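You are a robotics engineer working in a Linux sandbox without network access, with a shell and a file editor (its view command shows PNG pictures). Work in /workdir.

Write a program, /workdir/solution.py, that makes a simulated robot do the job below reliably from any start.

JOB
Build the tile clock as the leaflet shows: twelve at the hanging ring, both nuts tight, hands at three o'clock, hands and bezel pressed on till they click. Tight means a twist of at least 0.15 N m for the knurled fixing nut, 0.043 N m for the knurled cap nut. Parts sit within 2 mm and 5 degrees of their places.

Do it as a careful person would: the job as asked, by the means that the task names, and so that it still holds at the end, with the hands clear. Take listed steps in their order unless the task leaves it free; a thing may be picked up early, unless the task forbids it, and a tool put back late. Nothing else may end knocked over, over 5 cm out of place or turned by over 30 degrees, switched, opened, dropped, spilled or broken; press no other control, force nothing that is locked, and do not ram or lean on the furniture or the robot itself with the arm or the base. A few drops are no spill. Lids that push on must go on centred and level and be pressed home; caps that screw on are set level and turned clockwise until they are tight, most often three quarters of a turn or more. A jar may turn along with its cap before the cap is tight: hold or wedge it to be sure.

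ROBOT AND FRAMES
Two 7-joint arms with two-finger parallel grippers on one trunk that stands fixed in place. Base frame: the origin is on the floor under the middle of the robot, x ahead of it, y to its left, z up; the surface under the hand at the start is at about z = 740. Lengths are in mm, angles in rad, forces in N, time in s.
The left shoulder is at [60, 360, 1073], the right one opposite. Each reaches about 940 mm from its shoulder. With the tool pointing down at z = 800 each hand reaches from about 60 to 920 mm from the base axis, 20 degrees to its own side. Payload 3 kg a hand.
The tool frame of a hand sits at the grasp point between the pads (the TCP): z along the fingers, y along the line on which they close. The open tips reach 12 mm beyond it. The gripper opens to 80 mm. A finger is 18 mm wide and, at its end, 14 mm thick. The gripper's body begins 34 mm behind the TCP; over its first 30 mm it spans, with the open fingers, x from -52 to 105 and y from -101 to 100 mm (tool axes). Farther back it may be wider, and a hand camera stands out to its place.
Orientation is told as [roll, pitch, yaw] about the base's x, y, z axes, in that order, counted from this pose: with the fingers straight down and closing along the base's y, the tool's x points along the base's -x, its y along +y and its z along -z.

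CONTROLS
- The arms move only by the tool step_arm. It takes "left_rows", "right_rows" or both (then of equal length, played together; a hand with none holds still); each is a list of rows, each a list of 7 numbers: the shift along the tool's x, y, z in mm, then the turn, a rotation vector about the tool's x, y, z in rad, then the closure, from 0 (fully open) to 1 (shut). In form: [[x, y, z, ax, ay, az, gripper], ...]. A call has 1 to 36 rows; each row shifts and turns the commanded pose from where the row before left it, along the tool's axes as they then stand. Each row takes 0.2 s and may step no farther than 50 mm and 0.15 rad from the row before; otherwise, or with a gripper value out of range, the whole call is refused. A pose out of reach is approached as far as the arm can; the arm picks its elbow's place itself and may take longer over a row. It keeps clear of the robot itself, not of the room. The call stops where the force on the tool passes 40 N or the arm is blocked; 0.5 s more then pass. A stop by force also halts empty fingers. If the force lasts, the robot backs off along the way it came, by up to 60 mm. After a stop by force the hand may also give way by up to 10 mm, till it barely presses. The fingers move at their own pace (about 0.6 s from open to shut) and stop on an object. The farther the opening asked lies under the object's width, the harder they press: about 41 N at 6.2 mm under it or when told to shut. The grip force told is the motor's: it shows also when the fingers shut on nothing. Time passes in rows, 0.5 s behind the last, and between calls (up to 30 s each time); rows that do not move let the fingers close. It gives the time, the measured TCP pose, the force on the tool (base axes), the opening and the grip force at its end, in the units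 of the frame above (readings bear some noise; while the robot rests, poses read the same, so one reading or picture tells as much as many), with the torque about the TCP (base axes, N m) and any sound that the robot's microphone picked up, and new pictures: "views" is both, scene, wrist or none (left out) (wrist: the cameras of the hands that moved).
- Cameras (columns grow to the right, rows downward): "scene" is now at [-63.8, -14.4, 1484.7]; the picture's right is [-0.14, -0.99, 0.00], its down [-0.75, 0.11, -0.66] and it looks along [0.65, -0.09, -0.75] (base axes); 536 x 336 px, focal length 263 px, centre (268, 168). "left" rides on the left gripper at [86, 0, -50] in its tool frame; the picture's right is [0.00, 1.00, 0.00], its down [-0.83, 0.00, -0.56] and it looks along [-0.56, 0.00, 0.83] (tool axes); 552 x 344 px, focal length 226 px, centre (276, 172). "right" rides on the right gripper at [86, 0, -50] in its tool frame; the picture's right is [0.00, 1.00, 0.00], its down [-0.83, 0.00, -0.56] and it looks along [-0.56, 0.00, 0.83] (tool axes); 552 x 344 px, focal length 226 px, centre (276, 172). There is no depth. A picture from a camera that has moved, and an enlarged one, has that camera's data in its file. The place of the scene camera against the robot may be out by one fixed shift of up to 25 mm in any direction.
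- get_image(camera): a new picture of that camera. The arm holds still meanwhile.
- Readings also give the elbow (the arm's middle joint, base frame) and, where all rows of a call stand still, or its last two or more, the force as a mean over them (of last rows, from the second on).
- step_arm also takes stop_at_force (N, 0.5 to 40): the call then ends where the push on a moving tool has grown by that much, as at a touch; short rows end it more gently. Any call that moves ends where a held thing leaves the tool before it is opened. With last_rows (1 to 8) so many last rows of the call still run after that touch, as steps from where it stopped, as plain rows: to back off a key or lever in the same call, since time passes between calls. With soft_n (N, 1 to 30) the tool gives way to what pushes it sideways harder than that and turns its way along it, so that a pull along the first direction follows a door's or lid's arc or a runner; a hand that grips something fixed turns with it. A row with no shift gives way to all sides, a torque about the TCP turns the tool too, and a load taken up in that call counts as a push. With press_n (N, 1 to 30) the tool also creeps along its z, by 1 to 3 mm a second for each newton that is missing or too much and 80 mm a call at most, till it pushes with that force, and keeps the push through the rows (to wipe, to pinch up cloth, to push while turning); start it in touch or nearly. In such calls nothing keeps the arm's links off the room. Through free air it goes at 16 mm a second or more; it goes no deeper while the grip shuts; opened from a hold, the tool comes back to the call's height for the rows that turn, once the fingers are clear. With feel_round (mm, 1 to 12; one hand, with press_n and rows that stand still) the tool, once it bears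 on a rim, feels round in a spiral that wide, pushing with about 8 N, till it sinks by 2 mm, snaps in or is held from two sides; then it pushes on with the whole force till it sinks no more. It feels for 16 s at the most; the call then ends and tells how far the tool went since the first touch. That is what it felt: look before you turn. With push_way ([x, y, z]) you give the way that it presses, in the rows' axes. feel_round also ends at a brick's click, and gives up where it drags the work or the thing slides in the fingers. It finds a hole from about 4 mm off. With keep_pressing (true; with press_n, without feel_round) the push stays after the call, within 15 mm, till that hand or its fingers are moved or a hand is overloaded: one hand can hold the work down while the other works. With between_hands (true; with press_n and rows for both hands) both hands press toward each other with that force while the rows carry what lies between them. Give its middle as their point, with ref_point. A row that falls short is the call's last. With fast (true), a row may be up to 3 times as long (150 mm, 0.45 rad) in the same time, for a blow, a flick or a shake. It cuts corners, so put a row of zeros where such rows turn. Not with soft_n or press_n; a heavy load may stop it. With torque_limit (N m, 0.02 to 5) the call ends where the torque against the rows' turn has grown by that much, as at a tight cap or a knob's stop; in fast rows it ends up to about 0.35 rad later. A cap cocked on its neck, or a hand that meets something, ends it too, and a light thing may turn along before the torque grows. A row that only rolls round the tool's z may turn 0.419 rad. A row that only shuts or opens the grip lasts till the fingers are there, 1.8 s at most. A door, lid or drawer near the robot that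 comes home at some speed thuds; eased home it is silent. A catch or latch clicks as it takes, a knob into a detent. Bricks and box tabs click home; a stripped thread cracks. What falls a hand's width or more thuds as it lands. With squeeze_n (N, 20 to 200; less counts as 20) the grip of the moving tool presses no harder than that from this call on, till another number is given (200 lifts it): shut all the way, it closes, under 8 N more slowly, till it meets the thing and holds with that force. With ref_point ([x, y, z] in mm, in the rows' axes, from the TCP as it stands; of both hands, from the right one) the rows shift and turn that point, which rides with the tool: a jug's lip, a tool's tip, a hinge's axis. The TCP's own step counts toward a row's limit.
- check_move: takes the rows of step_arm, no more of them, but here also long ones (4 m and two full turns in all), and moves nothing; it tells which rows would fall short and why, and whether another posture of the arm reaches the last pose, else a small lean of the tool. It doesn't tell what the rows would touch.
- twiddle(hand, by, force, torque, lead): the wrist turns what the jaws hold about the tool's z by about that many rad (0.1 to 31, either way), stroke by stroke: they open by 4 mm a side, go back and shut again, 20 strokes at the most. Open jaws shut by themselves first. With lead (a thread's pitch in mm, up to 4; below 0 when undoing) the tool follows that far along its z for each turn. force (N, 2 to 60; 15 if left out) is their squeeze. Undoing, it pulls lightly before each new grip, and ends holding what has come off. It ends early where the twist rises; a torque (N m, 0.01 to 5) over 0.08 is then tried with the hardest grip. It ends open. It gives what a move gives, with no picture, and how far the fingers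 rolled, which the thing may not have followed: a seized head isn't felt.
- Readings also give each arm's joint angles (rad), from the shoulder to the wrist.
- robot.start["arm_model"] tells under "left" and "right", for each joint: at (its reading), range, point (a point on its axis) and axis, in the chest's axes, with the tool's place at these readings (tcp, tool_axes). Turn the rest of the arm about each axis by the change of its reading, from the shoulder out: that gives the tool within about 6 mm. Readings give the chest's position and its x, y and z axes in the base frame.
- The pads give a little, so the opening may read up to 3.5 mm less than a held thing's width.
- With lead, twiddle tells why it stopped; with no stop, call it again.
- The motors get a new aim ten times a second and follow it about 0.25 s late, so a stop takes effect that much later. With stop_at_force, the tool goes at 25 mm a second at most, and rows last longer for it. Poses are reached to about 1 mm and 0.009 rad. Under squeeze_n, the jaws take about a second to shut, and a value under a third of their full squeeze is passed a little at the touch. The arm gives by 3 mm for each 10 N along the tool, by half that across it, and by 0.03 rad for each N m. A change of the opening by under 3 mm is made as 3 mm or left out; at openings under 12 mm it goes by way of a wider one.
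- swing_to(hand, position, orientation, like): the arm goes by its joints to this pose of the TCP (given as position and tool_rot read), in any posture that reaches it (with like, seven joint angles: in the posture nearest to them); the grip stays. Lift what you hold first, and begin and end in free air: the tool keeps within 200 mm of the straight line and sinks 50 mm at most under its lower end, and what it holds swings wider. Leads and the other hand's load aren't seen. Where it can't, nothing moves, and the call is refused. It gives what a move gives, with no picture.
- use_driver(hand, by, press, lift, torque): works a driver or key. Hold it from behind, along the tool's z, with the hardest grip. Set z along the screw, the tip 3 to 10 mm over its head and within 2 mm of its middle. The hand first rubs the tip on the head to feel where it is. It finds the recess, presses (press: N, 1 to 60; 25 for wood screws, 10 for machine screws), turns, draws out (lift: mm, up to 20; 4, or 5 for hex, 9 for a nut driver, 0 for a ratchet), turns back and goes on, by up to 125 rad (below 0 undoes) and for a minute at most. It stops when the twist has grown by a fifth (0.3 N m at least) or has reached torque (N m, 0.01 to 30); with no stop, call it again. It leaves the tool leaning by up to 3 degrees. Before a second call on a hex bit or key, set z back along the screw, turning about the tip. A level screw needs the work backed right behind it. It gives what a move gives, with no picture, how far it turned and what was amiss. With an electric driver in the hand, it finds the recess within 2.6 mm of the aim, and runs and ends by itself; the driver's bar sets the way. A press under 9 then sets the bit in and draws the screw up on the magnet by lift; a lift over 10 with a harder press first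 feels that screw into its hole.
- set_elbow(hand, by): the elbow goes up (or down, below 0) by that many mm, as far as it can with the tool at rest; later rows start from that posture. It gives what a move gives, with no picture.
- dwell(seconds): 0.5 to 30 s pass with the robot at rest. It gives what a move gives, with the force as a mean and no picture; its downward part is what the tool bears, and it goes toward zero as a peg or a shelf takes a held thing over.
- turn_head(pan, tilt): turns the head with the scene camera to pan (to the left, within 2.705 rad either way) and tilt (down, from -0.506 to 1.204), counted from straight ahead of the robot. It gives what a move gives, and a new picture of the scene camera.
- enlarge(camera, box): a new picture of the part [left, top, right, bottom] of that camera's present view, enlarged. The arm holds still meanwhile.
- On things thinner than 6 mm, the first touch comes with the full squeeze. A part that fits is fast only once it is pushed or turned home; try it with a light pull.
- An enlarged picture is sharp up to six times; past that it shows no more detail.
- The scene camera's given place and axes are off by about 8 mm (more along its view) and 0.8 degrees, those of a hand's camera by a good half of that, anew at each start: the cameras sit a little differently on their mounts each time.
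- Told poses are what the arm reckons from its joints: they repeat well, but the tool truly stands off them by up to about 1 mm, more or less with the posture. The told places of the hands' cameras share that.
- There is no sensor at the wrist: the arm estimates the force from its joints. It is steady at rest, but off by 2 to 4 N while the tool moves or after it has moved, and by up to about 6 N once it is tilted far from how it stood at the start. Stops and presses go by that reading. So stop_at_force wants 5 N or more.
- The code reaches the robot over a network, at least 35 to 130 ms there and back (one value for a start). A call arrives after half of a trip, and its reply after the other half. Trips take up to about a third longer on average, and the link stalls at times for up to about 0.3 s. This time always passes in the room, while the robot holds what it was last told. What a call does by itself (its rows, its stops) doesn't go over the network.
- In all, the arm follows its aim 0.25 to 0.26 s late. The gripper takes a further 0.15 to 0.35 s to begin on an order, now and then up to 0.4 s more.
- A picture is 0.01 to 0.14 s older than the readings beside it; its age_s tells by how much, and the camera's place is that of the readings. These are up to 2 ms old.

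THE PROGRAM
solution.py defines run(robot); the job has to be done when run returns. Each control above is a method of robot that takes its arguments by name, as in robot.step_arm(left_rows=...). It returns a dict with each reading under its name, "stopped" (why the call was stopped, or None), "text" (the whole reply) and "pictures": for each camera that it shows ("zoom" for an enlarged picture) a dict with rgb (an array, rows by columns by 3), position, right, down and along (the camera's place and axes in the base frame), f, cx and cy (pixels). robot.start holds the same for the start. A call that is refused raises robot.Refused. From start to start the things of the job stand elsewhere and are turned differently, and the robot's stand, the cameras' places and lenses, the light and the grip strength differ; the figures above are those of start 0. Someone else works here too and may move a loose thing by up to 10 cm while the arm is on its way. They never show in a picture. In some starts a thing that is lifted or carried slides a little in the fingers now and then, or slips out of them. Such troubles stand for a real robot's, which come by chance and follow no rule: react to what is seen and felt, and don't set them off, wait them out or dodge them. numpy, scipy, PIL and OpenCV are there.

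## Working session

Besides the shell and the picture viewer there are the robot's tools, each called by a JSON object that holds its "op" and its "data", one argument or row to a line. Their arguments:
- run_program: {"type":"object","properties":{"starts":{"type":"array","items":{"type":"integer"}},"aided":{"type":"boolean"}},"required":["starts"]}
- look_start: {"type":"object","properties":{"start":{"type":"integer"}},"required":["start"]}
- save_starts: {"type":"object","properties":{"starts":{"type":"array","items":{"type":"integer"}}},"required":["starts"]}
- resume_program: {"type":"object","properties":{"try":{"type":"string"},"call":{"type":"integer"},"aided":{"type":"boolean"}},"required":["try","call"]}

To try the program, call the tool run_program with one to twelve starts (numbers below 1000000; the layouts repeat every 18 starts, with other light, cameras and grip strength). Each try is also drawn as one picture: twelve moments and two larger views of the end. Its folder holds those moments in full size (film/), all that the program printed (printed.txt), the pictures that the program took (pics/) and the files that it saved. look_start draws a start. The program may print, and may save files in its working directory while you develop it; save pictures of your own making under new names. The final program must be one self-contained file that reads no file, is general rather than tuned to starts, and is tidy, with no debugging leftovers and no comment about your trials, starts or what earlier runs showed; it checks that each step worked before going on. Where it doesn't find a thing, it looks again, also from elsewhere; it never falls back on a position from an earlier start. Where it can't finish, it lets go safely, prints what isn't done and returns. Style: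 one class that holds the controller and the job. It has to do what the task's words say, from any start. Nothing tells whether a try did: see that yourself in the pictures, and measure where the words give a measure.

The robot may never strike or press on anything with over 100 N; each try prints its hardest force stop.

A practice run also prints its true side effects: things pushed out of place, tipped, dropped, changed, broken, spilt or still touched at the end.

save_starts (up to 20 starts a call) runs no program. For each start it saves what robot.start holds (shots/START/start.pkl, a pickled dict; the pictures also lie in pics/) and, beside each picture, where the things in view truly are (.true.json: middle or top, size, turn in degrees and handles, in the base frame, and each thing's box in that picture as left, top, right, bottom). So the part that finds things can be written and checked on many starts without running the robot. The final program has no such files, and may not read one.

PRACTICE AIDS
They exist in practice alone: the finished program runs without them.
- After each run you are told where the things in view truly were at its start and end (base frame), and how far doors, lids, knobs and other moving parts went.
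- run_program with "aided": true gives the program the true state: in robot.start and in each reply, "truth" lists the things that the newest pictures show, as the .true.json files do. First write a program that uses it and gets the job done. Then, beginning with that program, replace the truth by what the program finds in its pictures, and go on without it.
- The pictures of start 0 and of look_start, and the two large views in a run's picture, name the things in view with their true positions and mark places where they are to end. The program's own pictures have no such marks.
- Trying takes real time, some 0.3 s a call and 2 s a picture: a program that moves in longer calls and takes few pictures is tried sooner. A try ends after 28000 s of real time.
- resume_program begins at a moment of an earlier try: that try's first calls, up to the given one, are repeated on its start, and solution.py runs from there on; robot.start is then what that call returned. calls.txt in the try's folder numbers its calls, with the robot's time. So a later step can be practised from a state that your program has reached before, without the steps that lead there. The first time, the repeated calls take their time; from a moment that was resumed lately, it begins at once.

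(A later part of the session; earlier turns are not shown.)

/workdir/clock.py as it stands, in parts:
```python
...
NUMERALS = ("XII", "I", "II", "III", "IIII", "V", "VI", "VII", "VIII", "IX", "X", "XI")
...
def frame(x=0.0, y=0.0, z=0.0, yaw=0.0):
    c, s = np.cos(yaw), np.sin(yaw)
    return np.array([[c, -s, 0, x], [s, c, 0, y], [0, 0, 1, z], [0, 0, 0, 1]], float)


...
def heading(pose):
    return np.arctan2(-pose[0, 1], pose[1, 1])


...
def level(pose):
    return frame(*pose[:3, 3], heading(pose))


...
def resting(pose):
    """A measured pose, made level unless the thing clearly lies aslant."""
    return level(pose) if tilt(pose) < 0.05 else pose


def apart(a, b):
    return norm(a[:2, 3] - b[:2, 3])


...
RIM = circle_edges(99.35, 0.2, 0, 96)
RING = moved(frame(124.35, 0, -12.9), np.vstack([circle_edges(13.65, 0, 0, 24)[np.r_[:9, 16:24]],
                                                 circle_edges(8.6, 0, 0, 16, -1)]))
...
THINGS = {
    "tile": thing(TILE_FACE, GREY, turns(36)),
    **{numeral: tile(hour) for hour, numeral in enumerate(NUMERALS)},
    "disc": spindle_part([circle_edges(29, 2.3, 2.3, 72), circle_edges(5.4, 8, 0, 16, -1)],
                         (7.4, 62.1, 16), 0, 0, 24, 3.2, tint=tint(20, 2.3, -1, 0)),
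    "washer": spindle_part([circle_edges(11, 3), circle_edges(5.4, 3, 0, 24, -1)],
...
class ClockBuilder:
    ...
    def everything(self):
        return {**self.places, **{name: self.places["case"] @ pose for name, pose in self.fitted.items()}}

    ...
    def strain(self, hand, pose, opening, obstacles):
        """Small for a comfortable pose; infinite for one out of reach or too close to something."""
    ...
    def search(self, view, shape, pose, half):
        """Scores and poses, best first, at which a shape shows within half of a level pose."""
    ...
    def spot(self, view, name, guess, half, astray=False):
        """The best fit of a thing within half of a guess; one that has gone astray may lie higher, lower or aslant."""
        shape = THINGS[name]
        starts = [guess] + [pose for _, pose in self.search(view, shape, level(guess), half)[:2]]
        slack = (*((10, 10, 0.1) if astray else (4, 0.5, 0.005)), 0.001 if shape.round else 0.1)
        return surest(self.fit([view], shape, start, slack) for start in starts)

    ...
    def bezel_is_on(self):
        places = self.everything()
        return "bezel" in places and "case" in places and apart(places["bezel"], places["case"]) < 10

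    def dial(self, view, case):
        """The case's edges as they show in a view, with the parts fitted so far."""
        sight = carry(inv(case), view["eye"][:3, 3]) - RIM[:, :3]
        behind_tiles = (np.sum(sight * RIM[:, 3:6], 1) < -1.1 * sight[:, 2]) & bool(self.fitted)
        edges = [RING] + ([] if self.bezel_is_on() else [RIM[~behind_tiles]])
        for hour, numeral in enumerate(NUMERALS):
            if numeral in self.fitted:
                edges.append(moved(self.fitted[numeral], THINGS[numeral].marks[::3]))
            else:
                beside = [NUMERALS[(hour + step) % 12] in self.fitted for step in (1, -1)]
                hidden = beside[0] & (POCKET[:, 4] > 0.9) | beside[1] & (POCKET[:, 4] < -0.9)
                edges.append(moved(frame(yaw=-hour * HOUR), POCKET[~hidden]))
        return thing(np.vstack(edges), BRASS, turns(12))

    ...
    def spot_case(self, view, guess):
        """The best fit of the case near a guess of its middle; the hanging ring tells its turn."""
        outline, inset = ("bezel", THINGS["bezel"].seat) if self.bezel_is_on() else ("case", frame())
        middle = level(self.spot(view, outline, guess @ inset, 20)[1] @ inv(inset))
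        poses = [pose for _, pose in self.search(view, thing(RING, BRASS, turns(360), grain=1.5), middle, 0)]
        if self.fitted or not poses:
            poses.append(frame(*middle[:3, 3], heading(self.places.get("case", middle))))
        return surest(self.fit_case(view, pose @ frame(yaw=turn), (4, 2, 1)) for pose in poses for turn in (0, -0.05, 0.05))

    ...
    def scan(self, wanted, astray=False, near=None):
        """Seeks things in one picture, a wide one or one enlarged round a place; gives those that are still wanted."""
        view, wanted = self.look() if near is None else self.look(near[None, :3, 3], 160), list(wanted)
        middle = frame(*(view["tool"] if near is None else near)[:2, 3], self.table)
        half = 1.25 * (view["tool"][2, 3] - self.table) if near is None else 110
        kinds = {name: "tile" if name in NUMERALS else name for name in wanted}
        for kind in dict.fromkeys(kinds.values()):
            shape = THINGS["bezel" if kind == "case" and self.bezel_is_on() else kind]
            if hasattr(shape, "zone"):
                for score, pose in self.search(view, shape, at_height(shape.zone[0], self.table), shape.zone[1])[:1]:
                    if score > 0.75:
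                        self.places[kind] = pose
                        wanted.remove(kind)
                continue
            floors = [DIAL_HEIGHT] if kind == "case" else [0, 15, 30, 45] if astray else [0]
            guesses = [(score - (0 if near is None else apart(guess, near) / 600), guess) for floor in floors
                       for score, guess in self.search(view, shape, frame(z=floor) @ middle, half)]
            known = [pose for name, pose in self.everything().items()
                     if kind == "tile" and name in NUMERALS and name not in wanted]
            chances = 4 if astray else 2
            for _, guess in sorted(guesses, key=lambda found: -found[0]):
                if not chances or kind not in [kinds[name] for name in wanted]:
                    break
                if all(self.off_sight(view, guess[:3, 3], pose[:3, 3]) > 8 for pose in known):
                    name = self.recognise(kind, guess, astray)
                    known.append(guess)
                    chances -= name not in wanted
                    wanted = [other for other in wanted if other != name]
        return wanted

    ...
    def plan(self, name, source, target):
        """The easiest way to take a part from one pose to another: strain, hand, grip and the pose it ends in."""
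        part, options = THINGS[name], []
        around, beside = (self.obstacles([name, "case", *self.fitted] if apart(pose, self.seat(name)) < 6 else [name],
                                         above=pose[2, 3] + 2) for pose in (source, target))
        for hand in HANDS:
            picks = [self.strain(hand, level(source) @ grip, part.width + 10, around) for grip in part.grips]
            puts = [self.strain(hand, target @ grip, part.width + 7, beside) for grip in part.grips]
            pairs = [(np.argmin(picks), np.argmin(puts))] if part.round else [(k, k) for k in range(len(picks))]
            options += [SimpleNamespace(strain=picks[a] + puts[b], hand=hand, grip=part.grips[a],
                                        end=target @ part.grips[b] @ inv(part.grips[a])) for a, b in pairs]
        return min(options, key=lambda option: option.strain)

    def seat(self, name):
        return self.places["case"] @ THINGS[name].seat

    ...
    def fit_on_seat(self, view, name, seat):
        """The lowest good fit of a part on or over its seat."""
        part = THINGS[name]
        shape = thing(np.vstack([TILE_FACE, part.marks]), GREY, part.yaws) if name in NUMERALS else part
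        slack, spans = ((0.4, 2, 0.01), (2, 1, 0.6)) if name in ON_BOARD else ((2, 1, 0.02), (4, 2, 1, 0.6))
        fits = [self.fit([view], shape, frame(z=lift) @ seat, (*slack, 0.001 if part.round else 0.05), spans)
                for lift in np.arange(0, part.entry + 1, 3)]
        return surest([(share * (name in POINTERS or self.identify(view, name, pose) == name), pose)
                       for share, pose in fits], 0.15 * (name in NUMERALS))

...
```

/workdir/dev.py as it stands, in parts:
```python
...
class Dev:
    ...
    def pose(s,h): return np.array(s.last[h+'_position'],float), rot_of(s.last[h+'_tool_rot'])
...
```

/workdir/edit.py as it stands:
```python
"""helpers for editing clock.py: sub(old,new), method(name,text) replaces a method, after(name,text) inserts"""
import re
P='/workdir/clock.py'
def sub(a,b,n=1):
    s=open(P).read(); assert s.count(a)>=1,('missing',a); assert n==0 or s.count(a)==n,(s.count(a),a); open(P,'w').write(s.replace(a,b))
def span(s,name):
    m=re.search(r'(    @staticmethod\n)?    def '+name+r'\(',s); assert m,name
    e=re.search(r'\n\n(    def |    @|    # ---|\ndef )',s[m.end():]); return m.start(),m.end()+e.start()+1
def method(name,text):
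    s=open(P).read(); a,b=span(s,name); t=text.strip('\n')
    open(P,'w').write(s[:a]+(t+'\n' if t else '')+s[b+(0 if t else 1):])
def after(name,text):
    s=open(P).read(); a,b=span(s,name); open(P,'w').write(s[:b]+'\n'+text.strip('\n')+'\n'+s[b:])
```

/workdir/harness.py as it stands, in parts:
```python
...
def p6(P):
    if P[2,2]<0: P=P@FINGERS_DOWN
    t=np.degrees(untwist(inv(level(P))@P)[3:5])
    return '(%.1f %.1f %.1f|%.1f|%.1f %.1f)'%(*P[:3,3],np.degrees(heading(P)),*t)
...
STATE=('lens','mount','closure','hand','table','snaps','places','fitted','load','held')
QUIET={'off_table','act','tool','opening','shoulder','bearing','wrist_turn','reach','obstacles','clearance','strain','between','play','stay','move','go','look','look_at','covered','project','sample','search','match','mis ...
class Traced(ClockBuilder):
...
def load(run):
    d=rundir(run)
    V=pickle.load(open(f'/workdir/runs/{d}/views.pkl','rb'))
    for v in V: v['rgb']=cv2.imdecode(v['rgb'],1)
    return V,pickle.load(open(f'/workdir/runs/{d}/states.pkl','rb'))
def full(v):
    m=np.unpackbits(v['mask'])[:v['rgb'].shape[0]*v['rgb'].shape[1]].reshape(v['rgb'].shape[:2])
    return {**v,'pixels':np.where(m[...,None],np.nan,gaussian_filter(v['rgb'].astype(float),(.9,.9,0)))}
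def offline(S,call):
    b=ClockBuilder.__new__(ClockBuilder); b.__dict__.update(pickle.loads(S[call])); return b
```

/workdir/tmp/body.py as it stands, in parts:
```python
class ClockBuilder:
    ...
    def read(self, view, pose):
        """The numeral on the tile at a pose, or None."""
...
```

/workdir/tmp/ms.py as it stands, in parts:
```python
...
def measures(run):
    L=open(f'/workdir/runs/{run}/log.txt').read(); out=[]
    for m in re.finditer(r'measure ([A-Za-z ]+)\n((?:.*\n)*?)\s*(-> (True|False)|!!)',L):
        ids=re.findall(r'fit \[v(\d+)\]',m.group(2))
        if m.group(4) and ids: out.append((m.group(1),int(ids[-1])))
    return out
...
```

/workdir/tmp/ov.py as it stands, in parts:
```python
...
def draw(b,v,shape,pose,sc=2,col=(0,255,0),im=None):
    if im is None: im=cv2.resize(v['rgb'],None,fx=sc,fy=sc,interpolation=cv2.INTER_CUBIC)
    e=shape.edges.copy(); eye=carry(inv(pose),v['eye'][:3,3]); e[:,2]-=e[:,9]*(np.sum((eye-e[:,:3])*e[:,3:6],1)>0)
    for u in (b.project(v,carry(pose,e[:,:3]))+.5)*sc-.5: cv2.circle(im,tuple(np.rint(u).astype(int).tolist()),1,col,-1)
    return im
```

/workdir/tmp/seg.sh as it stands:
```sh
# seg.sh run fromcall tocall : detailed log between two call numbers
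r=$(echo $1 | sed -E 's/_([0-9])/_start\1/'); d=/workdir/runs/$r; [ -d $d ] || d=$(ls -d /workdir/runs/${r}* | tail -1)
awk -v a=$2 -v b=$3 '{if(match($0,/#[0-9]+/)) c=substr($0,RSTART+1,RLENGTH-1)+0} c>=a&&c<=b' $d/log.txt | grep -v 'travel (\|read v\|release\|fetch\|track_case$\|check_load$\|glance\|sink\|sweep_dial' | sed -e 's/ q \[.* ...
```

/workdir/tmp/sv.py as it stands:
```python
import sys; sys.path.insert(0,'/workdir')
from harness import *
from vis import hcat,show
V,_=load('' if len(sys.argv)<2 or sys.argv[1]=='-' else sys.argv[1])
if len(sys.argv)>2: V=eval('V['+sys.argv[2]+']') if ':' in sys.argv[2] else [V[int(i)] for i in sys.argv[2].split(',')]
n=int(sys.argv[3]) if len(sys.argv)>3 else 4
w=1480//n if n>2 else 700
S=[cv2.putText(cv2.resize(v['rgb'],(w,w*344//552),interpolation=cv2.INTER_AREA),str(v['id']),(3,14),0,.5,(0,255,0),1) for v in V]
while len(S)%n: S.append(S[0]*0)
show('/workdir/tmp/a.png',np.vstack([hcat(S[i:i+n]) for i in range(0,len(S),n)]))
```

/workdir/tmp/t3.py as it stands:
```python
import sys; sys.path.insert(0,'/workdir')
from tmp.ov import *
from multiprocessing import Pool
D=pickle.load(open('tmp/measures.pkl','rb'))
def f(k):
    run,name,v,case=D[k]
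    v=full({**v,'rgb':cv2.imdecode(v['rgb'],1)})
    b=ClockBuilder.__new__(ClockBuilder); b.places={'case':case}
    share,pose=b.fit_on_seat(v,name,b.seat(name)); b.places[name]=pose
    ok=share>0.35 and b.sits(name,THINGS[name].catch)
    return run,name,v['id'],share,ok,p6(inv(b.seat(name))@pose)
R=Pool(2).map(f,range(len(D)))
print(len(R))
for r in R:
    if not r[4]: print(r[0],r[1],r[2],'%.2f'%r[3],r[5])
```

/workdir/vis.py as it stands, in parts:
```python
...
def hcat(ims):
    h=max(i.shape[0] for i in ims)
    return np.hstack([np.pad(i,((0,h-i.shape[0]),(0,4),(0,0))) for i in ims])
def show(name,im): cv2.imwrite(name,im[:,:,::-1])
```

View /workdir/tmp/a.png

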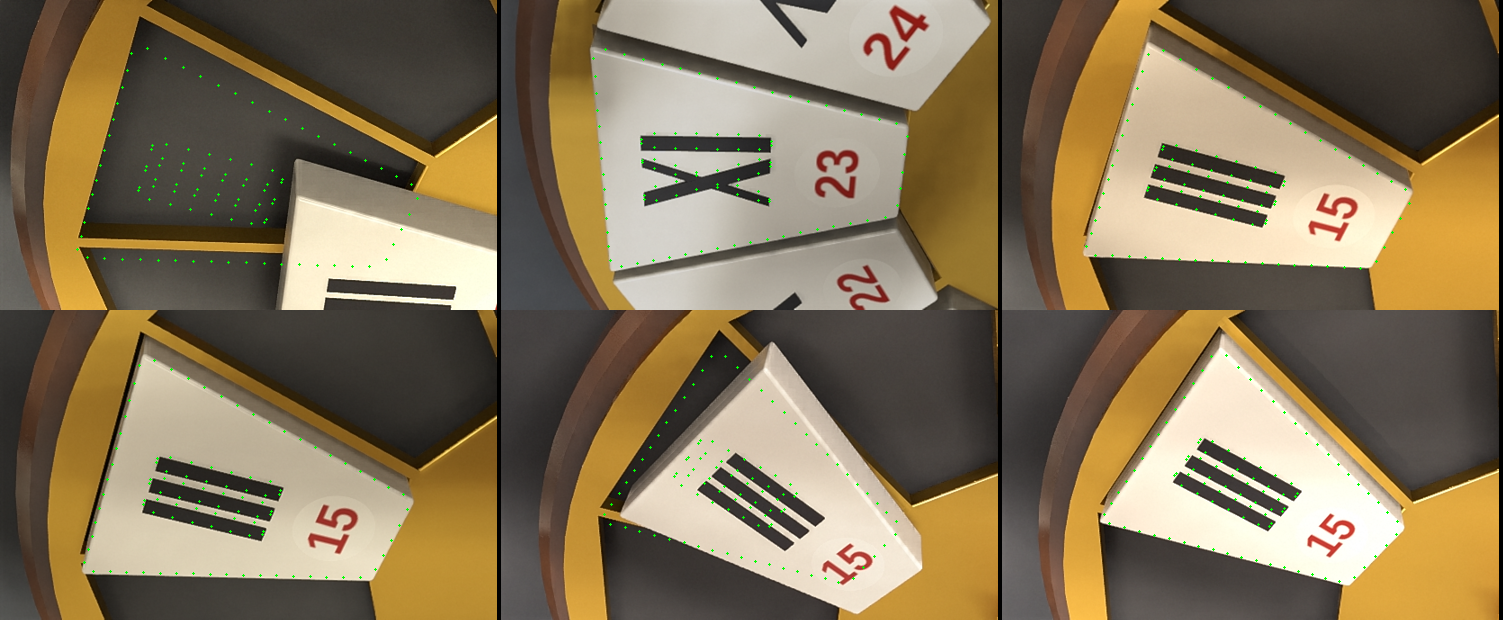

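```bash
cd /workdir && sed -i 's/for share, pose in fits\], 0.15 \* (name in NUMERALS))/for share, pose in fits], 0.27 * (name in NUMERALS))/' clock.py && python3 tmp/t3.py | grep -v bezel; grep -n "install bezel" runs/046_start*/log.txt | cut -c1-80
```

```text
373
040_start3 III 53 0.00 (-1.2 -2.3 -0.6|0.4|-0.1 0.2)
046_start2 III 59 0.35 (-3.2 0.8 0.7|-5.0|-0.2 0.4)
runs/046_start10/log.txt:1209: #640 t926 r1564 L install bezel
runs/046_start10/log.txt:1280: #675 t976 r1643 R install bezel
runs/046_start11/log.txt:937: #511 t793 r1320 L install bezel
runs/046_start12/log.txt:1278: #695 t1060 r1631 L install bezel
runs/046_start12/log.txt:1349: #731 t1108 r1704 R install bezel
runs/046_start12/log.txt:1420: #760 t1142 r1763 R install bezel
runs/046_start12/log.txt:1948: #1007 t1469 r2204 R install bezel
runs/046_start13/log.txt:1160: #637 t936 r1619 L install bezel
runs/046_start14/log.txt:1474: #778 t1126 r1741 L install bezel
runs/046_start7/log.txt:1013: #559 t850 r1403 L install bezel
runs/046_start8/log.txt:969: #538 t853 r1475 L install bezel
runs/046_start8/log.txt:1040: #570 t897 r1545 R install bezel
runs/046_start9/log.txt:1254: #691 t1055 r1649 L install bezel
runs/046_start9/log.txt:1325: #727 t1101 r1722 R install bezel
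```

```bash
cd /workdir && bash tmp/seg.sh 046_12 695 775 150; echo; bash tmp/seg.sh 046_11 511 545 150
```

```text
#695 t1060 r1631 L install bezel
sits bezel False (-17.7 -449.7 -20.7|-1.4|0.1 0.1)
plan 0.74 right (-72.8 61.1 16.5|50.0|0.0 0.0)
#699 t1067 r1638 R pick bezel (-72.8 61.1 16.5|50.0|0.0 0.0)
fit [v195] bezel 1.00 (678.8 -453.0 739.7|0.0|-0.2 0.1)
identify v195 bezel
lower (606.0 -391.9 770.2|50.0|0.0 0.0) -> 0.99
fit [v195 v196] bezel 0.52 (678.8 -453.0 739.8|0.0|-0.3 0.2)
fit [v195 v196] bezel 0.51 (678.8 -453.0 739.8|0.0|-0.3 0.2)
lower (606.0 -391.9 756.3|50.0|0.0 0.0) -> -0.06
settle (605.9 -392.2 756.6|50.0|0.3 -0.3) err [-0.14 -0.3   0.34]
held (-0.0 -95.0 -16.8|-50.0|0.0 0.0) w 17.00 29.90
#712 t1083 r1659 R offer (0.0 0.0 -4.0|40.0|0.0 0.0)
#712 t1083 r1659 R convey (590.7 -5.1 776.6|91.4|0.0 0.0)
fit [v197] shape 0.76 (686.8 -3.8 763.1|1.9|-0.0 -0.0)
held (-0.0 -95.0 -16.8|-50.0|0.0 0.0) w 17.00 29.70
lower (591.9 -6.8 789.4|91.9|0.0 0.0) -> 0.34
settle (592.2 -6.6 789.2|91.7|0.1 -0.2) err [ 0.31  0.24 -0.16]
#717 stop (591.8 -6.8 782.4|91.7|0.1 -0.2) F [-0.3, 1.9, -2.5] w 17.00 | None 
lower (592.2 -6.6 774.1|91.7|0.1 -0.2) -> 8.35
#718 stop (591.9 -6.7 782.4|91.7|0.1 -0.2) F [1.3, 4.1, -1.9] w 17.00 | None 
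lower (591.8 -6.8 774.1|91.7|0.1 -0.2) -> 8.35
#719 t1097 r1687 R confirm bezel 1.20
#719 t1097 r1687 R measure bezel
fit [v198] shape 0.85 (686.1 -2.8 762.9|1.5|-0.0 -0.0)
fit [v199] bezel 0.84 (686.2 -4.4 760.5|1.5|0.9 -0.0)
fit [v199] bezel 0.93 (686.1 -5.6 761.7|1.5|0.6 0.5)
fit [v199] bezel 0.92 (686.0 -5.6 761.8|1.5|0.5 0.5)
fit [v199] bezel 0.44 (686.8 -5.8 767.0|1.5|1.5 -0.9)
fit [v199] bezel 0.33 (685.5 -5.4 769.0|1.5|0.3 -0.3)
-> True
sits bezel False (-0.1 -2.8 2.8|-0.0|0.6 0.5)
!! confirm the bezel does not sit right (592.5 -7.2 838.0|91.7|0.2 -0.2) [0.37, 0.6, 0.227, 1.866, -0.192, 0.695, -0.895] 
bezel: the bezel does not sit right
#722 t1098 r1691 R recover bezel
#722 t1098 r1691 R let_go
#724 t1102 r1693 R seek case
#726 t1106 r1696 R scan [case] False None
#727 t1106 r1697 R recognise case (683.5 -6.7 763.1|-0.0|0.0 0.0) False
fit [v201] bezel 0.58 (686.2 -5.2 760.0|0.0|0.2 -0.2)
fit [v201] bezel 0.67 (686.3 -2.9 760.1|0.0|0.1 -0.4)
fit [v201] shape 0.80 (685.1 -2.8 763.6|1.4|-0.0 0.0)
fit [v201] shape 0.44 (683.7 -0.5 764.1|-0.5|0.0 -0.0)
fit [v201] shape 0.80 (685.1 -2.8 763.6|1.4|-0.0 0.0)
fit [v201] shape 0.80 (685.1 -2.9 763.6|1.4|-0.0 0.0)
fit [v201] shape 0.34 (687.3 -3.4 764.0|2.9|-0.0 0.0)
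identify v201 case
-> case
-> []
#729 t1108 r1702 R measure bezel
fit [v202] shape 0.75 (685.8 -2.5 763.4|1.4|-0.0 -0.0)
fit [v203] bezel 0.96 (685.9 -4.7 762.8|1.4|0.9 0.2)
fit [v203] bezel 0.94 (685.9 -4.7 762.9|1.4|0.9 0.3)
fit [v203] bezel 0.93 (685.9 -4.7 763.0|1.4|0.9 0.4)
fit [v203] bezel 0.50 (684.0 -3.5 765.6|1.4|0.2 1.4)
fit [v203] bezel 0.27 (685.8 -4.5 770.5|1.4|0.5 -0.5)
-> True
#731 t1108 r1704 R install bezel
sits bezel False (0.0 -2.3 3.4|-0.0|0.9 0.2)
plan 0.82 right (-95.0 0.0 16.5|90.0|0.0 0.0)
#731 t1108 r1704 R pick bezel (-95.0 0.0 16.5|90.0|0.0 0.0)
fit [v204] bezel 0.93 (686.0 -5.2 762.2|1.4|0.6 0.5)
fit [v204] bezel 0.93 (686.0 -5.3 762.5|1.4|0.3 0.3)
identify v204 bezel
lower (591.1 -7.5 792.7|91.4|0.0 0.0) -> 0.49
fit [v204 v205] bezel 0.81 (686.1 -5.2 762.1|1.4|0.6 0.4)
fit [v204 v205] bezel 0.82 (686.2 -5.2 762.0|1.4|0.6 0.4)
#737 stop (591.5 -7.3 782.2|91.3|-0.0 0.1) F [-0.6, -0.6, 0.9] w 28.20 | None 
lower (591.2 -7.5 778.6|91.4|0.0 0.0) -> 3.62
settle (591.5 -7.3 782.2|91.3|-0.0 0.1) err [0.34 0.25 0.  ]
held (-0.0 -95.0 -19.4|-90.0|0.0 0.0) w 16.80 29.70
#739 t1120 r1721 R offer (0.0 -0.0 -4.0|-0.0|0.0 0.0)
#739 t1120 r1721 R convey (590.8 -4.8 778.8|91.4|0.0 0.0)
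fit [v206] shape 0.77 (686.9 -3.3 762.8|1.8|-0.0 0.0)
held (-0.0 -95.0 -19.4|-90.0|0.0 0.0) w 16.50 30.30
lower (592.0 -6.3 791.7|91.8|0.0 0.0) -> -0.15
settle (592.2 -5.9 792.2|91.7|0.1 0.1) err [0.21 0.44 0.55]
#746 stop (592.6 -5.8 782.5|91.7|-0.3 0.0) F [0.6, 1.8, 0.0] w 16.50 | None 
lower (592.2 -5.9 776.3|91.7|0.1 0.1) -> 6.16
#747 stop (592.2 -5.7 782.5|91.8|-0.3 -0.1) F [-0.5, 1.5, -0.3] w 16.50 | None 
lower (592.6 -5.8 776.3|91.7|-0.3 0.0) -> 6.16
#748 t1131 r1746 R confirm bezel 1.20
#748 t1131 r1746 R measure bezel
fit [v207] shape 0.81 (685.6 -2.9 763.1|1.5|-0.0 -0.0)
fit [v208] bezel 0.81 (686.8 -4.7 760.1|1.5|1.6 0.1)
fit [v208] bezel 0.92 (686.7 -6.5 761.7|1.5|1.3 0.8)
fit [v208] bezel 0.92 (686.6 -6.5 761.8|1.5|1.2 0.9)
fit [v208] bezel 0.32 (686.7 -5.2 767.3|1.5|1.4 -0.8)
fit [v208] bezel 0.25 (685.7 -4.5 769.9|1.5|-0.1 0.4)
-> True
sits bezel False (0.9 -3.6 2.6|-0.0|1.3 0.8)
!! confirm the bezel does not sit right (592.2 -6.5 838.3|91.8|0.1 -0.1) [0.525, 0.588, 0.065, 1.868, -0.052, 0.686, -0.984] 
bezel: the bezel does not sit right
#751 t1132 r1749 R recover bezel
#751 t1132 r1749 R let_go
#753 t1135 r1751 R seek case
#755 t1139 r1756 R scan [case] False None
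#756 t1139 r1757 R recognise case (686.2 -6.6 763.1|-0.0|0.0 0.0) False
fit [v210] bezel 0.59 (687.3 -6.2 759.8|0.0|0.2 -0.2)
fit [v210] shape 0.82 (685.6 -2.8 763.4|1.5|-0.0 0.0)
fit [v210] shape 0.82 (685.6 -2.9 763.4|1.4|-0.0 0.0)
fit [v210] shape 0.32 (685.9 -7.6 763.7|4.8|0.0 0.0)
fit [v210] shape 0.82 (685.6 -2.8 763.4|1.5|-0.0 0.0)
fit [v210] shape 0.28 (686.4 -5.2 763.8|-0.2|-0.0 0.0)
fit [v210] shape 0.43 (686.8 -5.0 763.6|2.9|0.0 0.0)
identify v210 case
-> case
-> []
#758 t1142 r1761 R measure bezel
fit [v211] shape 0.72 (685.5 -2.5 763.5|1.4|-0.0 -0.0)
fit [v212] bezel 0.94 (686.4 -5.8 762.3|1.4|1.6 0.6)
fit [v212] bezel 0.92 (686.4 -5.8 762.4|1.4|1.5 0.7)
fit [v212] bezel 0.90 (686.4 -5.8 762.5|1.4|1.5 0.7)
fit [v212] bezel 0.30 (686.2 -5.0 768.5|1.4|1.3 -1.1)
fit [v212] bezel 0.25 (685.0 -4.1 770.7|1.4|0.3 -0.2)
-> True
#760 t1142 r1763 R install bezel
sits bezel False (0.8 -3.3 2.8|-0.0|1.6 0.6)
plan 0.82 right (-95.0 0.0 16.5|90.0|0.0 0.0)
#760 t1142 r1763 R pick bezel (-95.0 0.0 16.5|90.0|0.0 0.0)
fit [v213] bezel 0.94 (686.9 -6.3 761.9|1.4|1.4 0.8)
fit [v213] bezel 0.76 (686.8 -6.5 762.4|1.4|0.5 0.3)
identify v213 bezel
lower (591.9 -8.6 792.4|91.4|0.0 0.0) -> 0.33
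fit [v213 v214] bezel 0.83 (686.9 -6.3 761.8|1.4|1.3 0.8)
#766 stop (592.5 -8.6 782.1|91.4|-0.1 -0.3) F [-1.5, -0.7, 1.0] w 28.50 | None 
lower (591.9 -8.6 778.3|91.4|0.0 0.0) -> 3.76
settle (592.3 -8.4 782.1|91.4|-0.0 -0.3) err [0.4  0.18 0.  ]
held (-0.0 -95.0 -19.1|-90.0|0.0 0.0) w 16.20 29.70
#769 t1154 r1784 R offer (0.0 -0.0 -4.0|0.0|0.0 0.0)
#769 t1154 r1784 R convey (590.5 -4.8 778.6|91.4|0.0 0.0)
#770 step_arm {} (588.3 -4.0 852.4|91.3|-0.3 0.1) F [-0.6, -0.8, 0.4] w 0.00 | row 4 (right hand): the held thing left the tool; the commanded pose is
!! convey stopped in row 4 (right hand): the held thing left the tool; the commanded pose is now the measured one (588.3 -4.0 852.4|91.3|-0.3 0.1) [0.
bezel: stopped in row 4 (right hand): the held thing left the tool; the commanded pose is now the measured one
#770 t1156 r1789 R recover bezel
#770 t1156 r1789 R let_go
#771 step_arm {} (588.4 -4.0 852.1|91.3|-0.2 0.2) F [-0.6, -0.6, 0.4] w 0.00 | row 1 (right hand): the held thing left the tool; the commanded pose is
#772 t1158 r1791 R seek case
#774 t1162 r1795 R scan [case] False None
#775 t1162 r1796 R recognise case (680.4 -9.5 763.1|-0.0|0.0 0.0) False
fit [v216] bezel 0.44 (679.1 -6.2 759.7|0.0|0.3 -0.2)
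fit [v216] bezel 0.28 (682.8 -9.5 759.2|-0.0|0.1 0.1)
fit [v216] shape 0.25 (679.5 -7.0 763.6|0.2|-0.0 -0.0)
fit [v216] shape 0.29 (676.8 -5.9 763.7|-1.0|-0.0 -0.0)
fit [v216] shape 0.29 (676.9 -8.0 763.7|5.0|-0.0 0.0)
identify v216 case
-> [case]

#511 t793 r1320 L install bezel
sits bezel False (83.6 -465.3 -19.6|-3.1|0.0 0.0)
plan 0.66 right (-72.8 61.1 16.5|50.0|0.0 0.0)
#515 t799 r1326 R pick bezel (-72.8 61.1 16.5|50.0|0.0 0.0)
fit [v145] bezel 0.93 (673.1 -527.3 739.9|0.0|-0.2 0.0)
fit [v145] bezel 0.93 (673.1 -527.3 739.8|0.0|-0.2 0.0)
identify v145 bezel
lower (600.3 -466.2 770.4|50.0|0.0 0.0) -> 1.15
fit [v145 v146] bezel 0.80 (673.1 -527.4 739.8|0.0|-0.2 0.0)
fit [v145 v146] bezel 0.80 (673.1 -527.4 739.7|0.0|-0.2 0.0)
lower (600.3 -466.3 756.3|50.0|0.0 0.0) -> -0.48
settle (600.0 -466.4 755.8|50.2|-0.2 0.0) err [-0.33 -0.11 -0.48]
held (-0.0 -95.0 -16.3|-50.0|0.0 0.0) w 17.30 32.30
#524 t810 r1340 R offer (-0.0 0.0 -4.0|40.0|0.0 0.0)
#524 t810 r1340 R convey (469.4 -72.1 775.2|93.1|0.0 0.0)
fit [v147] shape 0.72 (564.9 -67.7 762.7|3.0|-0.0 -0.0)
held (-0.0 -95.0 -16.3|-50.0|0.0 0.0) w 17.30 33.40
lower (470.0 -72.8 788.5|93.0|0.0 0.0) -> 1.29
settle (470.0 -72.7 788.4|93.2|-0.1 -0.1) err [-0.04  0.07 -0.11]
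#530 stop (469.8 -72.6 782.0|93.2|-0.2 -0.1) F [1.2, -1.0, 0.9] w 17.30 | None 
lower (470.0 -72.7 772.8|93.2|-0.1 -0.1) -> 9.18
#531 stop (469.9 -72.8 782.0|93.2|-0.1 0.0) F [-1.2, -1.1, 0.6] w 17.20 | None 
lower (469.8 -72.6 772.8|93.2|-0.2 -0.1) -> 9.18
#532 t825 r1369 R confirm bezel 1.20
#532 t825 r1369 R measure bezel
fit [v148] shape 0.60 (564.5 -68.3 762.9|3.2|0.0 0.0)
fit [v149] bezel 0.94 (564.3 -67.7 760.7|3.2|-0.0 0.3)
fit [v149] bezel 0.94 (564.2 -67.7 760.8|3.2|-0.1 0.3)
fit [v149] bezel 0.92 (564.2 -67.8 760.9|3.2|-0.1 0.4)
fit [v149] bezel 0.51 (564.3 -68.4 766.5|3.2|1.0 -1.6)
fit [v149] bezel 0.38 (564.2 -69.4 769.5|3.2|0.1 0.3)
-> True
sits bezel True (-0.2 0.6 1.8|0.0|-0.0 0.3)
#535 t826 r1372 R press bezel
lower (564.5 -163.3 801.9|90.0|0.0 0.0) -> 0.33
settle (564.8 -163.4 802.2|89.7|0.1 -0.1) err [ 0.28 -0.1   0.33]
lower (564.5 -163.3 787.9|90.0|0.0 0.0) -> 1.73
lower (564.5 26.7 801.9|-90.0|0.0 0.0) -> 0.23
settle (564.8 26.6 802.1|-89.9|0.0 -0.1) err [ 0.28 -0.1   0.23]
```

```bash
cd /workdir && cat > tmp/t6.py <<'E'
import sys,re,glob; sys.path.insert(0,'/workdir')
from tmp.ov import *
S2=[]; out=[]
for d in sorted(glob.glob('runs/046*')):
    run=os.path.basename(d); L=open(d+'/log.txt').read()
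    if 'install bezel' not in L: continue
    V,S=load(run)
    for v in V:
        b=offline(S,v['call'])
        if b.load!='bezel': continue
        v=full(v); pose=v['tool']@b.held
        m=re.search(r'fit \[v%d\](?:.*\n)*?.*sits bezel (.*)'%v['id'],L)
        s,p=b.fit([v],THINGS['bezel'],pose,(4,3,0.05,0.001),(6,4,2,1))
        c=b.places['case']
        print(run,v['id'],'%.2f'%s,p6(inv(frame(*pose[:3,3],heading(c)))@p),'tool',p6(v['tool']),'->',m and m.group(1))
        out.append((run,v['id']))
        if (run,v['id']) in [('046_start12',197),('046_start12',206),('046_start11',147),('046_start9',193)]:
            S2.append(draw(b,v,THINGS['bezel'],p,1.3,(255,0,0),draw(b,v,THINGS['bezel'],pose,1.3)))
show('tmp/a.png',np.vstack([hcat(S2[:2]),hcat((S2+S2)[2:4])]))
E
python3 tmp/t6.py
```

```text
046_start10 187 0.52 (-0.2 -2.0 -3.4|40.1|0.4 0.7) tool (489.2 -69.1 849.4|84.7|-0.5 -0.2) -> False (0.1 -2.5 2.0|-0.0|1.8 0.2)
046_start10 196 0.57 (0.3 0.2 -3.6|0.1|0.3 0.7) tool (489.9 -69.3 852.7|84.7|-0.2 -0.2) -> True (0.1 0.9 1.2|-0.0|0.1 0.2)
046_start11 147 0.54 (-0.2 -0.5 -3.1|39.5|0.5 1.4) tool (471.3 -71.9 846.7|92.6|0.1 -0.3) -> True (-0.2 0.6 1.8|0.0|-0.0 0.3)
046_start12 197 0.50 (0.2 -0.8 -2.3|39.2|-0.0 0.5) tool (591.6 -5.8 849.0|91.1|-0.3 0.1) -> False (-0.1 -2.8 2.8|-0.0|0.6 0.5)
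046_start12 206 0.56 (-0.4 -2.6 -4.1|-0.6|0.4 1.5) tool (591.2 -5.4 853.8|91.2|-0.2 0.1) -> False (0.9 -3.6 2.6|-0.0|1.3 0.8)
046_start13 178 0.44 (-0.6 -0.2 -3.2|19.8|-0.4 1.4) tool (478.3 -53.4 846.3|76.4|-0.5 0.0) -> True (-0.3 0.0 1.9|0.0|-0.1 0.0)
046_start14 227 0.43 (0.7 1.0 -2.7|40.4|-0.5 1.0) tool (512.9 -34.5 849.7|74.8|-0.3 -0.4) -> True (-1.1 -0.6 1.8|0.0|-0.1 0.2)
046_start7 161 0.41 (0.5 0.8 -1.5|59.0|-0.6 1.0) tool (511.2 -59.1 849.4|83.4|0.1 0.2) -> True (-0.3 -0.1 1.6|0.0|-0.0 0.1)
046_start8 152 0.30 (0.2 0.6 -2.7|40.7|-0.4 -2.2) tool (538.4 -59.1 846.8|91.0|-0.3 0.4) -> False (-0.4 -3.3 3.0|-0.0|1.5 0.1)
046_start8 161 0.44 (-0.5 0.3 -3.6|0.6|0.2 1.0) tool (536.4 -59.2 851.9|91.0|0.0 0.3) -> True (-0.8 0.4 2.2|0.0|-0.3 0.2)
046_start9 193 0.46 (-0.5 -2.9 -2.1|60.0|0.4 1.0) tool (598.6 -48.9 846.6|87.3|-0.1 0.3) -> False (-1.4 -4.7 3.0|0.0|1.3 -0.1)
046_start9 202 0.43 (-0.3 -1.9 -3.7|-0.7|0.3 1.0) tool (598.9 -49.6 851.2|86.8|-0.0 0.1) -> True (-0.5 -0.8 1.7|0.0|-0.0 0.2)
```

View /workdir/tmp/a.png

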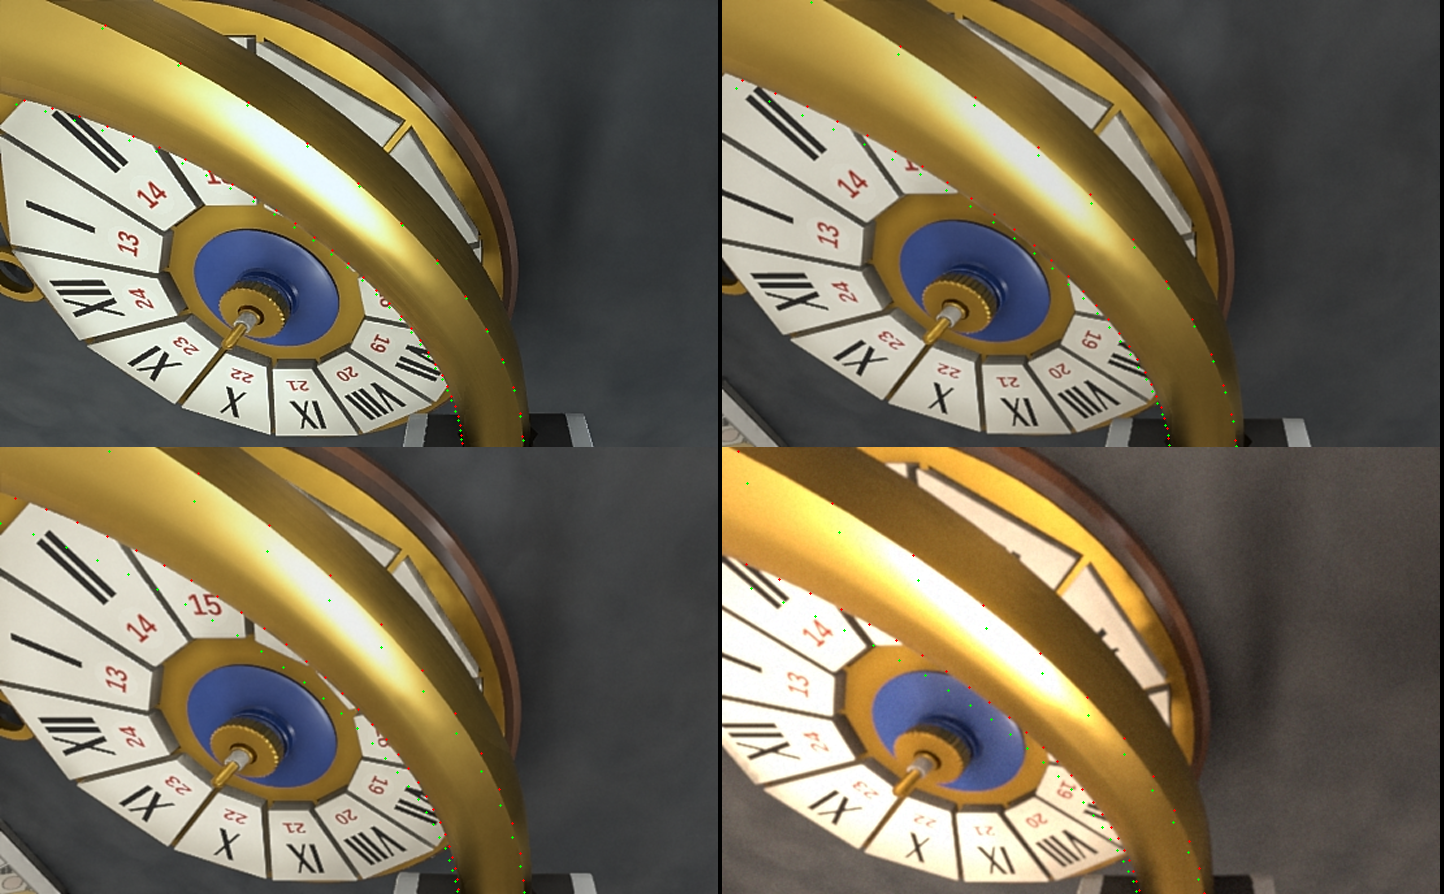

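```bash
cd /workdir && python3 tmp/sv.py 046_12 215,216,217,218,219,220,221,305 4; bash tmp/seg.sh 046_12 990 1050 150 | head -60
```

```text
#990 t1447 r2174 L recognise case (684.4 -11.9 763.9|-0.0|0.0 0.0) False
fit [v299] bezel 0.37 (680.1 -10.5 759.8|-0.0|0.1 0.3)
fit [v299] bezel 0.35 (688.5 -16.2 760.0|-0.0|0.1 0.3)
fit [v299] shape 0.16 (681.0 -10.7 763.8|2.0|-0.0 -0.0)
fit [v299] shape 0.20 (681.5 -11.6 763.8|-1.9|0.0 -0.0)
fit [v299] shape 0.15 (680.6 -10.6 763.8|5.0|0.0 -0.0)
identify v299 case
-> [case]
!! seek the case is nowhere to be seen (540.4 300.1 1080.3|0.1|-0.0 0.1) [0.133, -0.194, -0.009, 2.265, -0.003, 1.072, 0.129] 
bezel: the case is nowhere to be seen
#991 t1447 r2177 L recover bezel
#991 t1447 r2177 L let_go
#993 t1451 r2180 L seek case
#999 t1460 r2188 R scan [case] False None
#1000 t1460 r2189 R recognise case (677.7 -10.3 763.1|-0.0|0.0 0.0) False
fit [v301] bezel 0.45 (678.9 -6.6 759.7|0.0|0.2 -0.2)
fit [v301] bezel 0.45 (678.8 -6.3 759.6|0.0|0.2 -0.2)
fit [v301] shape 0.20 (677.7 -7.7 763.7|1.1|-0.0 -0.0)
fit [v301] shape 0.32 (676.4 -5.9 763.7|-1.1|0.0 -0.0)
fit [v301] shape 0.28 (676.5 -8.0 763.7|5.1|-0.0 0.0)
identify v301 case
-> [case]
#1002 t1465 r2196 R scan [case] False None
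#1003 t1465 r2197 R recognise case (678.2 -10.1 763.1|-0.0|0.0 0.0) False
fit [v303] bezel 0.47 (678.5 -5.5 759.5|-0.0|0.2 0.1)
fit [v303] bezel 0.51 (678.6 -5.1 759.3|-0.0|0.1 0.1)
fit [v303] shape 0.63 (673.4 -5.6 763.0|1.8|-0.0 -0.0)
fit [v303] shape 0.29 (676.6 -6.7 763.3|-0.7|0.0 0.0)
fit [v303] shape 0.39 (675.8 -6.6 763.2|3.2|0.0 0.0)
identify v303 case
-> case
-> []
#1005 t1469 r2202 R measure bezel
fit [v304] shape 0.61 (672.8 -5.7 763.1|1.9|-0.0 -0.0)
fit [v305] bezel 0.28 (674.8 -6.2 760.4|1.9|0.8 -0.1)
fit [v305] bezel 0.29 (673.5 -7.6 762.4|1.9|0.3 0.7)
fit [v305] bezel 0.39 (673.5 -8.0 765.1|1.9|-0.6 2.4)
fit [v305] bezel 0.20 (674.5 -7.0 767.6|1.9|-0.3 0.7)
fit [v305] bezel 0.19 (671.6 -8.0 770.3|1.9|-0.5 1.4)
-> True
#1007 t1469 r2204 R install bezel
sits bezel False (0.6 -2.3 6.0|0.0|-0.6 2.4)
plan 0.79 right (-95.0 0.0 16.5|90.0|0.0 0.0)
#1007 t1469 r2204 R pick bezel (-95.0 0.0 16.5|90.0|0.0 0.0)
fit [v306] bezel 0.44 (675.6 -9.8 765.2|1.9|-0.5 2.3)
fit [v306] bezel 0.41 (687.5 -10.1 765.0|1.9|-0.0 0.3)
bezel: the bezel is not where it was
#1010 t1474 r2209 R withdraw
#1010 t1474 r2209 R let_go
Not done: bezel, hour hand, minute hand, cap nut
END calls 1016 views 307 real 2219 fitted 15
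```

View /workdir/tmp/a.png

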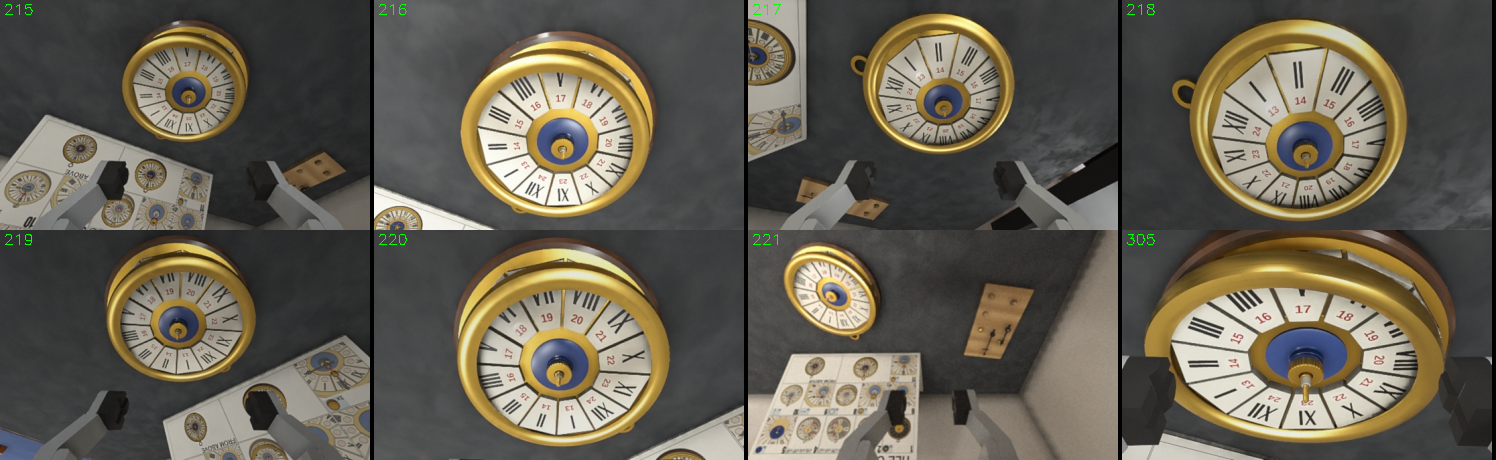

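```bash
cd /workdir && cat > tmp/e.py <<'E'
import sys; sys.path.insert(0,'/workdir')
from edit import *
method('bezel_is_on','''
    def landmark(self):
        """The round thing that tells where the middle of the case is."""
        return "disc" if "disc" in self.fitted else "case"
''')
sub('''        edges = [RING] + ([] if self.bezel_is_on() else [RIM[~behind_tiles]])
''','''        under_bezel = "disc" in self.fitted and apart(self.everything().get("bezel", case), case) < 100
        edges = [RING] if under_bezel else [RING, RIM[~behind_tiles]]
''')
sub('''        outline, inset = ("bezel", THINGS["bezel"].seat) if self.bezel_is_on() else ("case", frame())
        middle = level(self.spot(view, outline, guess @ inset, 20)[1] @ inv(inset))
''','''        middle = level(self.spot(view, self.landmark(), guess, 20)[1])
''')
sub('''THINGS["bezel" if kind == "case" and self.bezel_is_on() else kind]''','''THINGS[self.landmark() if kind == "case" else kind]''')
sub("self.strain(hand, level(source) @ grip, part.width + 10, around)","self.strain(hand, resting(source) @ grip, part.width + 10, around)")
E
python3 tmp/e.py; sed -i "s/'bezel_is_on'/'landmark'/" harness.py; cat > tmp/t7.py <<'E'
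import sys; sys.path.insert(0,'/workdir')
from tmp.ov import *
V,S=load('046_12')
S2=[]
for i in (215,217,219,221):
    v=full(V[i]); b=offline(S,v['call']); b.balked=[]
    mid=frame(*v['tool'][:2,3],b.table); half=1.25*(v['tool'][2,3]-b.table)
    t=time.time(); r=b.search(v,THINGS['disc'],frame(z=24)@mid,half); print(i,[('%.2f'%s,p[:2,3].round()) for s,p in r[:3]],'%.1fs'%(time.time()-t))
    if i==221: continue
    w=full(V[i+1]); s,p=b.spot_case(w,r[0][1]); print('  case %.2f'%s,p6(p))
    gs=sorted([(sc,g) for fl in (0,15,30,45) for sc,g in b.search(v,THINGS['bezel'],frame(z=fl)@frame(*p[:2,3],b.table),110)],key=lambda x:-x[0])
    for sc,g in gs[:3]:
        s,q=b.spot(w,'bezel',g,10,True); print('  bezel %.2f'%sc,p6(g),'%.2f'%s,p6(q))
    b.places['case']=p; b.places['bezel']=q
    pl=b.plan('bezel',q,b.seat('bezel')); print('  plan',pl.strain,pl.hand,p6(pl.grip))
    S2.append(draw(b,w,THINGS['bezel'],q,.9))
show('tmp/a.png',hcat(S2))
D=pickle.load(open('tmp/measures.pkl','rb')); R={}
for run,name,v,case in D:
    if name in NUMERALS: continue
    v=full({**v,'rgb':cv2.imdecode(v['rgb'],1)}); b.places={'case':case}
    R.setdefault(name,[]).append(b.fit_on_seat(v,name,b.seat(name))[0])
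for n,a in R.items(): print(n,np.sort(a)[:8],len(a))
E
python3 tmp/t7.py
```

```text
215 [('0.76', array([673.,  -5.])), ('0.40', array([716.,  46.])), ('0.39', array([743., -11.]))] 0.1s
  case 0.68 (673.3 -5.6 762.7|1.8|0.0 0.0)
  bezel 0.75 (676.3 -11.6 769.1|-0.0|0.0 0.0) 0.49 (685.7 -9.6 767.4|-0.0|0.3 0.9)
  bezel 0.73 (685.3 -5.6 754.1|-0.0|0.0 0.0) 0.60 (685.8 -6.2 756.1|-0.1|2.8 4.0)
  bezel 0.38 (691.3 6.4 739.1|-0.0|0.0 0.0) 0.58 (686.9 -3.8 752.4|-0.1|2.8 2.8)
  plan inf left (95.0 0.0 16.5|-90.0|0.0 0.0)
217 [('0.77', array([672.,  -6.])), ('0.43', array([680.,  60.])), ('0.41', array([686., -73.]))] 0.1s
  case 0.79 (673.0 -5.8 763.0|1.9|0.0 0.0)
  bezel 0.83 (679.0 -11.8 769.1|-0.0|0.0 0.0) 0.41 (677.3 -11.4 766.7|-0.0|-0.3 -2.7)
  bezel 0.53 (673.0 0.2 754.1|-0.0|0.0 0.0) 0.41 (674.7 0.0 756.7|-0.0|-1.3 -1.9)
  bezel 0.34 (655.0 9.2 739.1|-0.0|0.0 0.0) 0.16 (650.4 5.9 738.7|0.0|1.7 -3.2)
  plan inf left (95.0 0.0 16.5|-90.0|0.0 0.0)
219 [('0.79', array([672.,  -5.])), ('0.40', array([689., -76.])), ('0.40', array([743., -14.]))] 0.1s
  case 0.66 (672.8 -5.3 762.8|1.7|0.0 0.0)
  bezel 0.69 (684.8 -11.3 754.1|-0.0|0.0 0.0) 0.86 (684.5 -8.5 761.6|-0.1|1.2 4.9)
  bezel 0.64 (675.8 -5.3 769.1|-0.0|0.0 0.0) 0.41 (675.2 -5.7 764.0|0.0|0.7 -1.1)
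  bezel 0.36 (687.8 -32.3 739.1|-0.0|0.0 0.0) 0.43 (685.1 -17.2 747.9|0.0|-2.0 2.1)
  plan inf left (95.0 0.0 16.5|-90.0|0.0 0.0)
221 [('0.72', array([672.,  -6.])), ('0.40', array([688., -77.])), ('0.39', array([734., -24.]))] 0.3s
disc [0.75 0.75 0.77 0.81 0.82 0.82 0.83 0.84] 12
washer [0.56 0.58 0.6  0.67 0.69 0.69 0.69 0.69] 13
fixing nut [0.6  0.64 0.64 0.65 0.67 0.68 0.71 0.74] 22
bezel [0.39 0.83 0.86 0.87 0.87 0.88 0.89 0.89] 25
hour hand [0.75 0.76 0.77 0.79 0.8  0.8  0.81 0.81] 14
minute hand [0.51 0.51 0.55 0.59 0.6  0.65 0.66 0.68] 16
cap nut [0.56 0.58 0.6  0.62 0.62 0.65 0.65 0.67] 14
```

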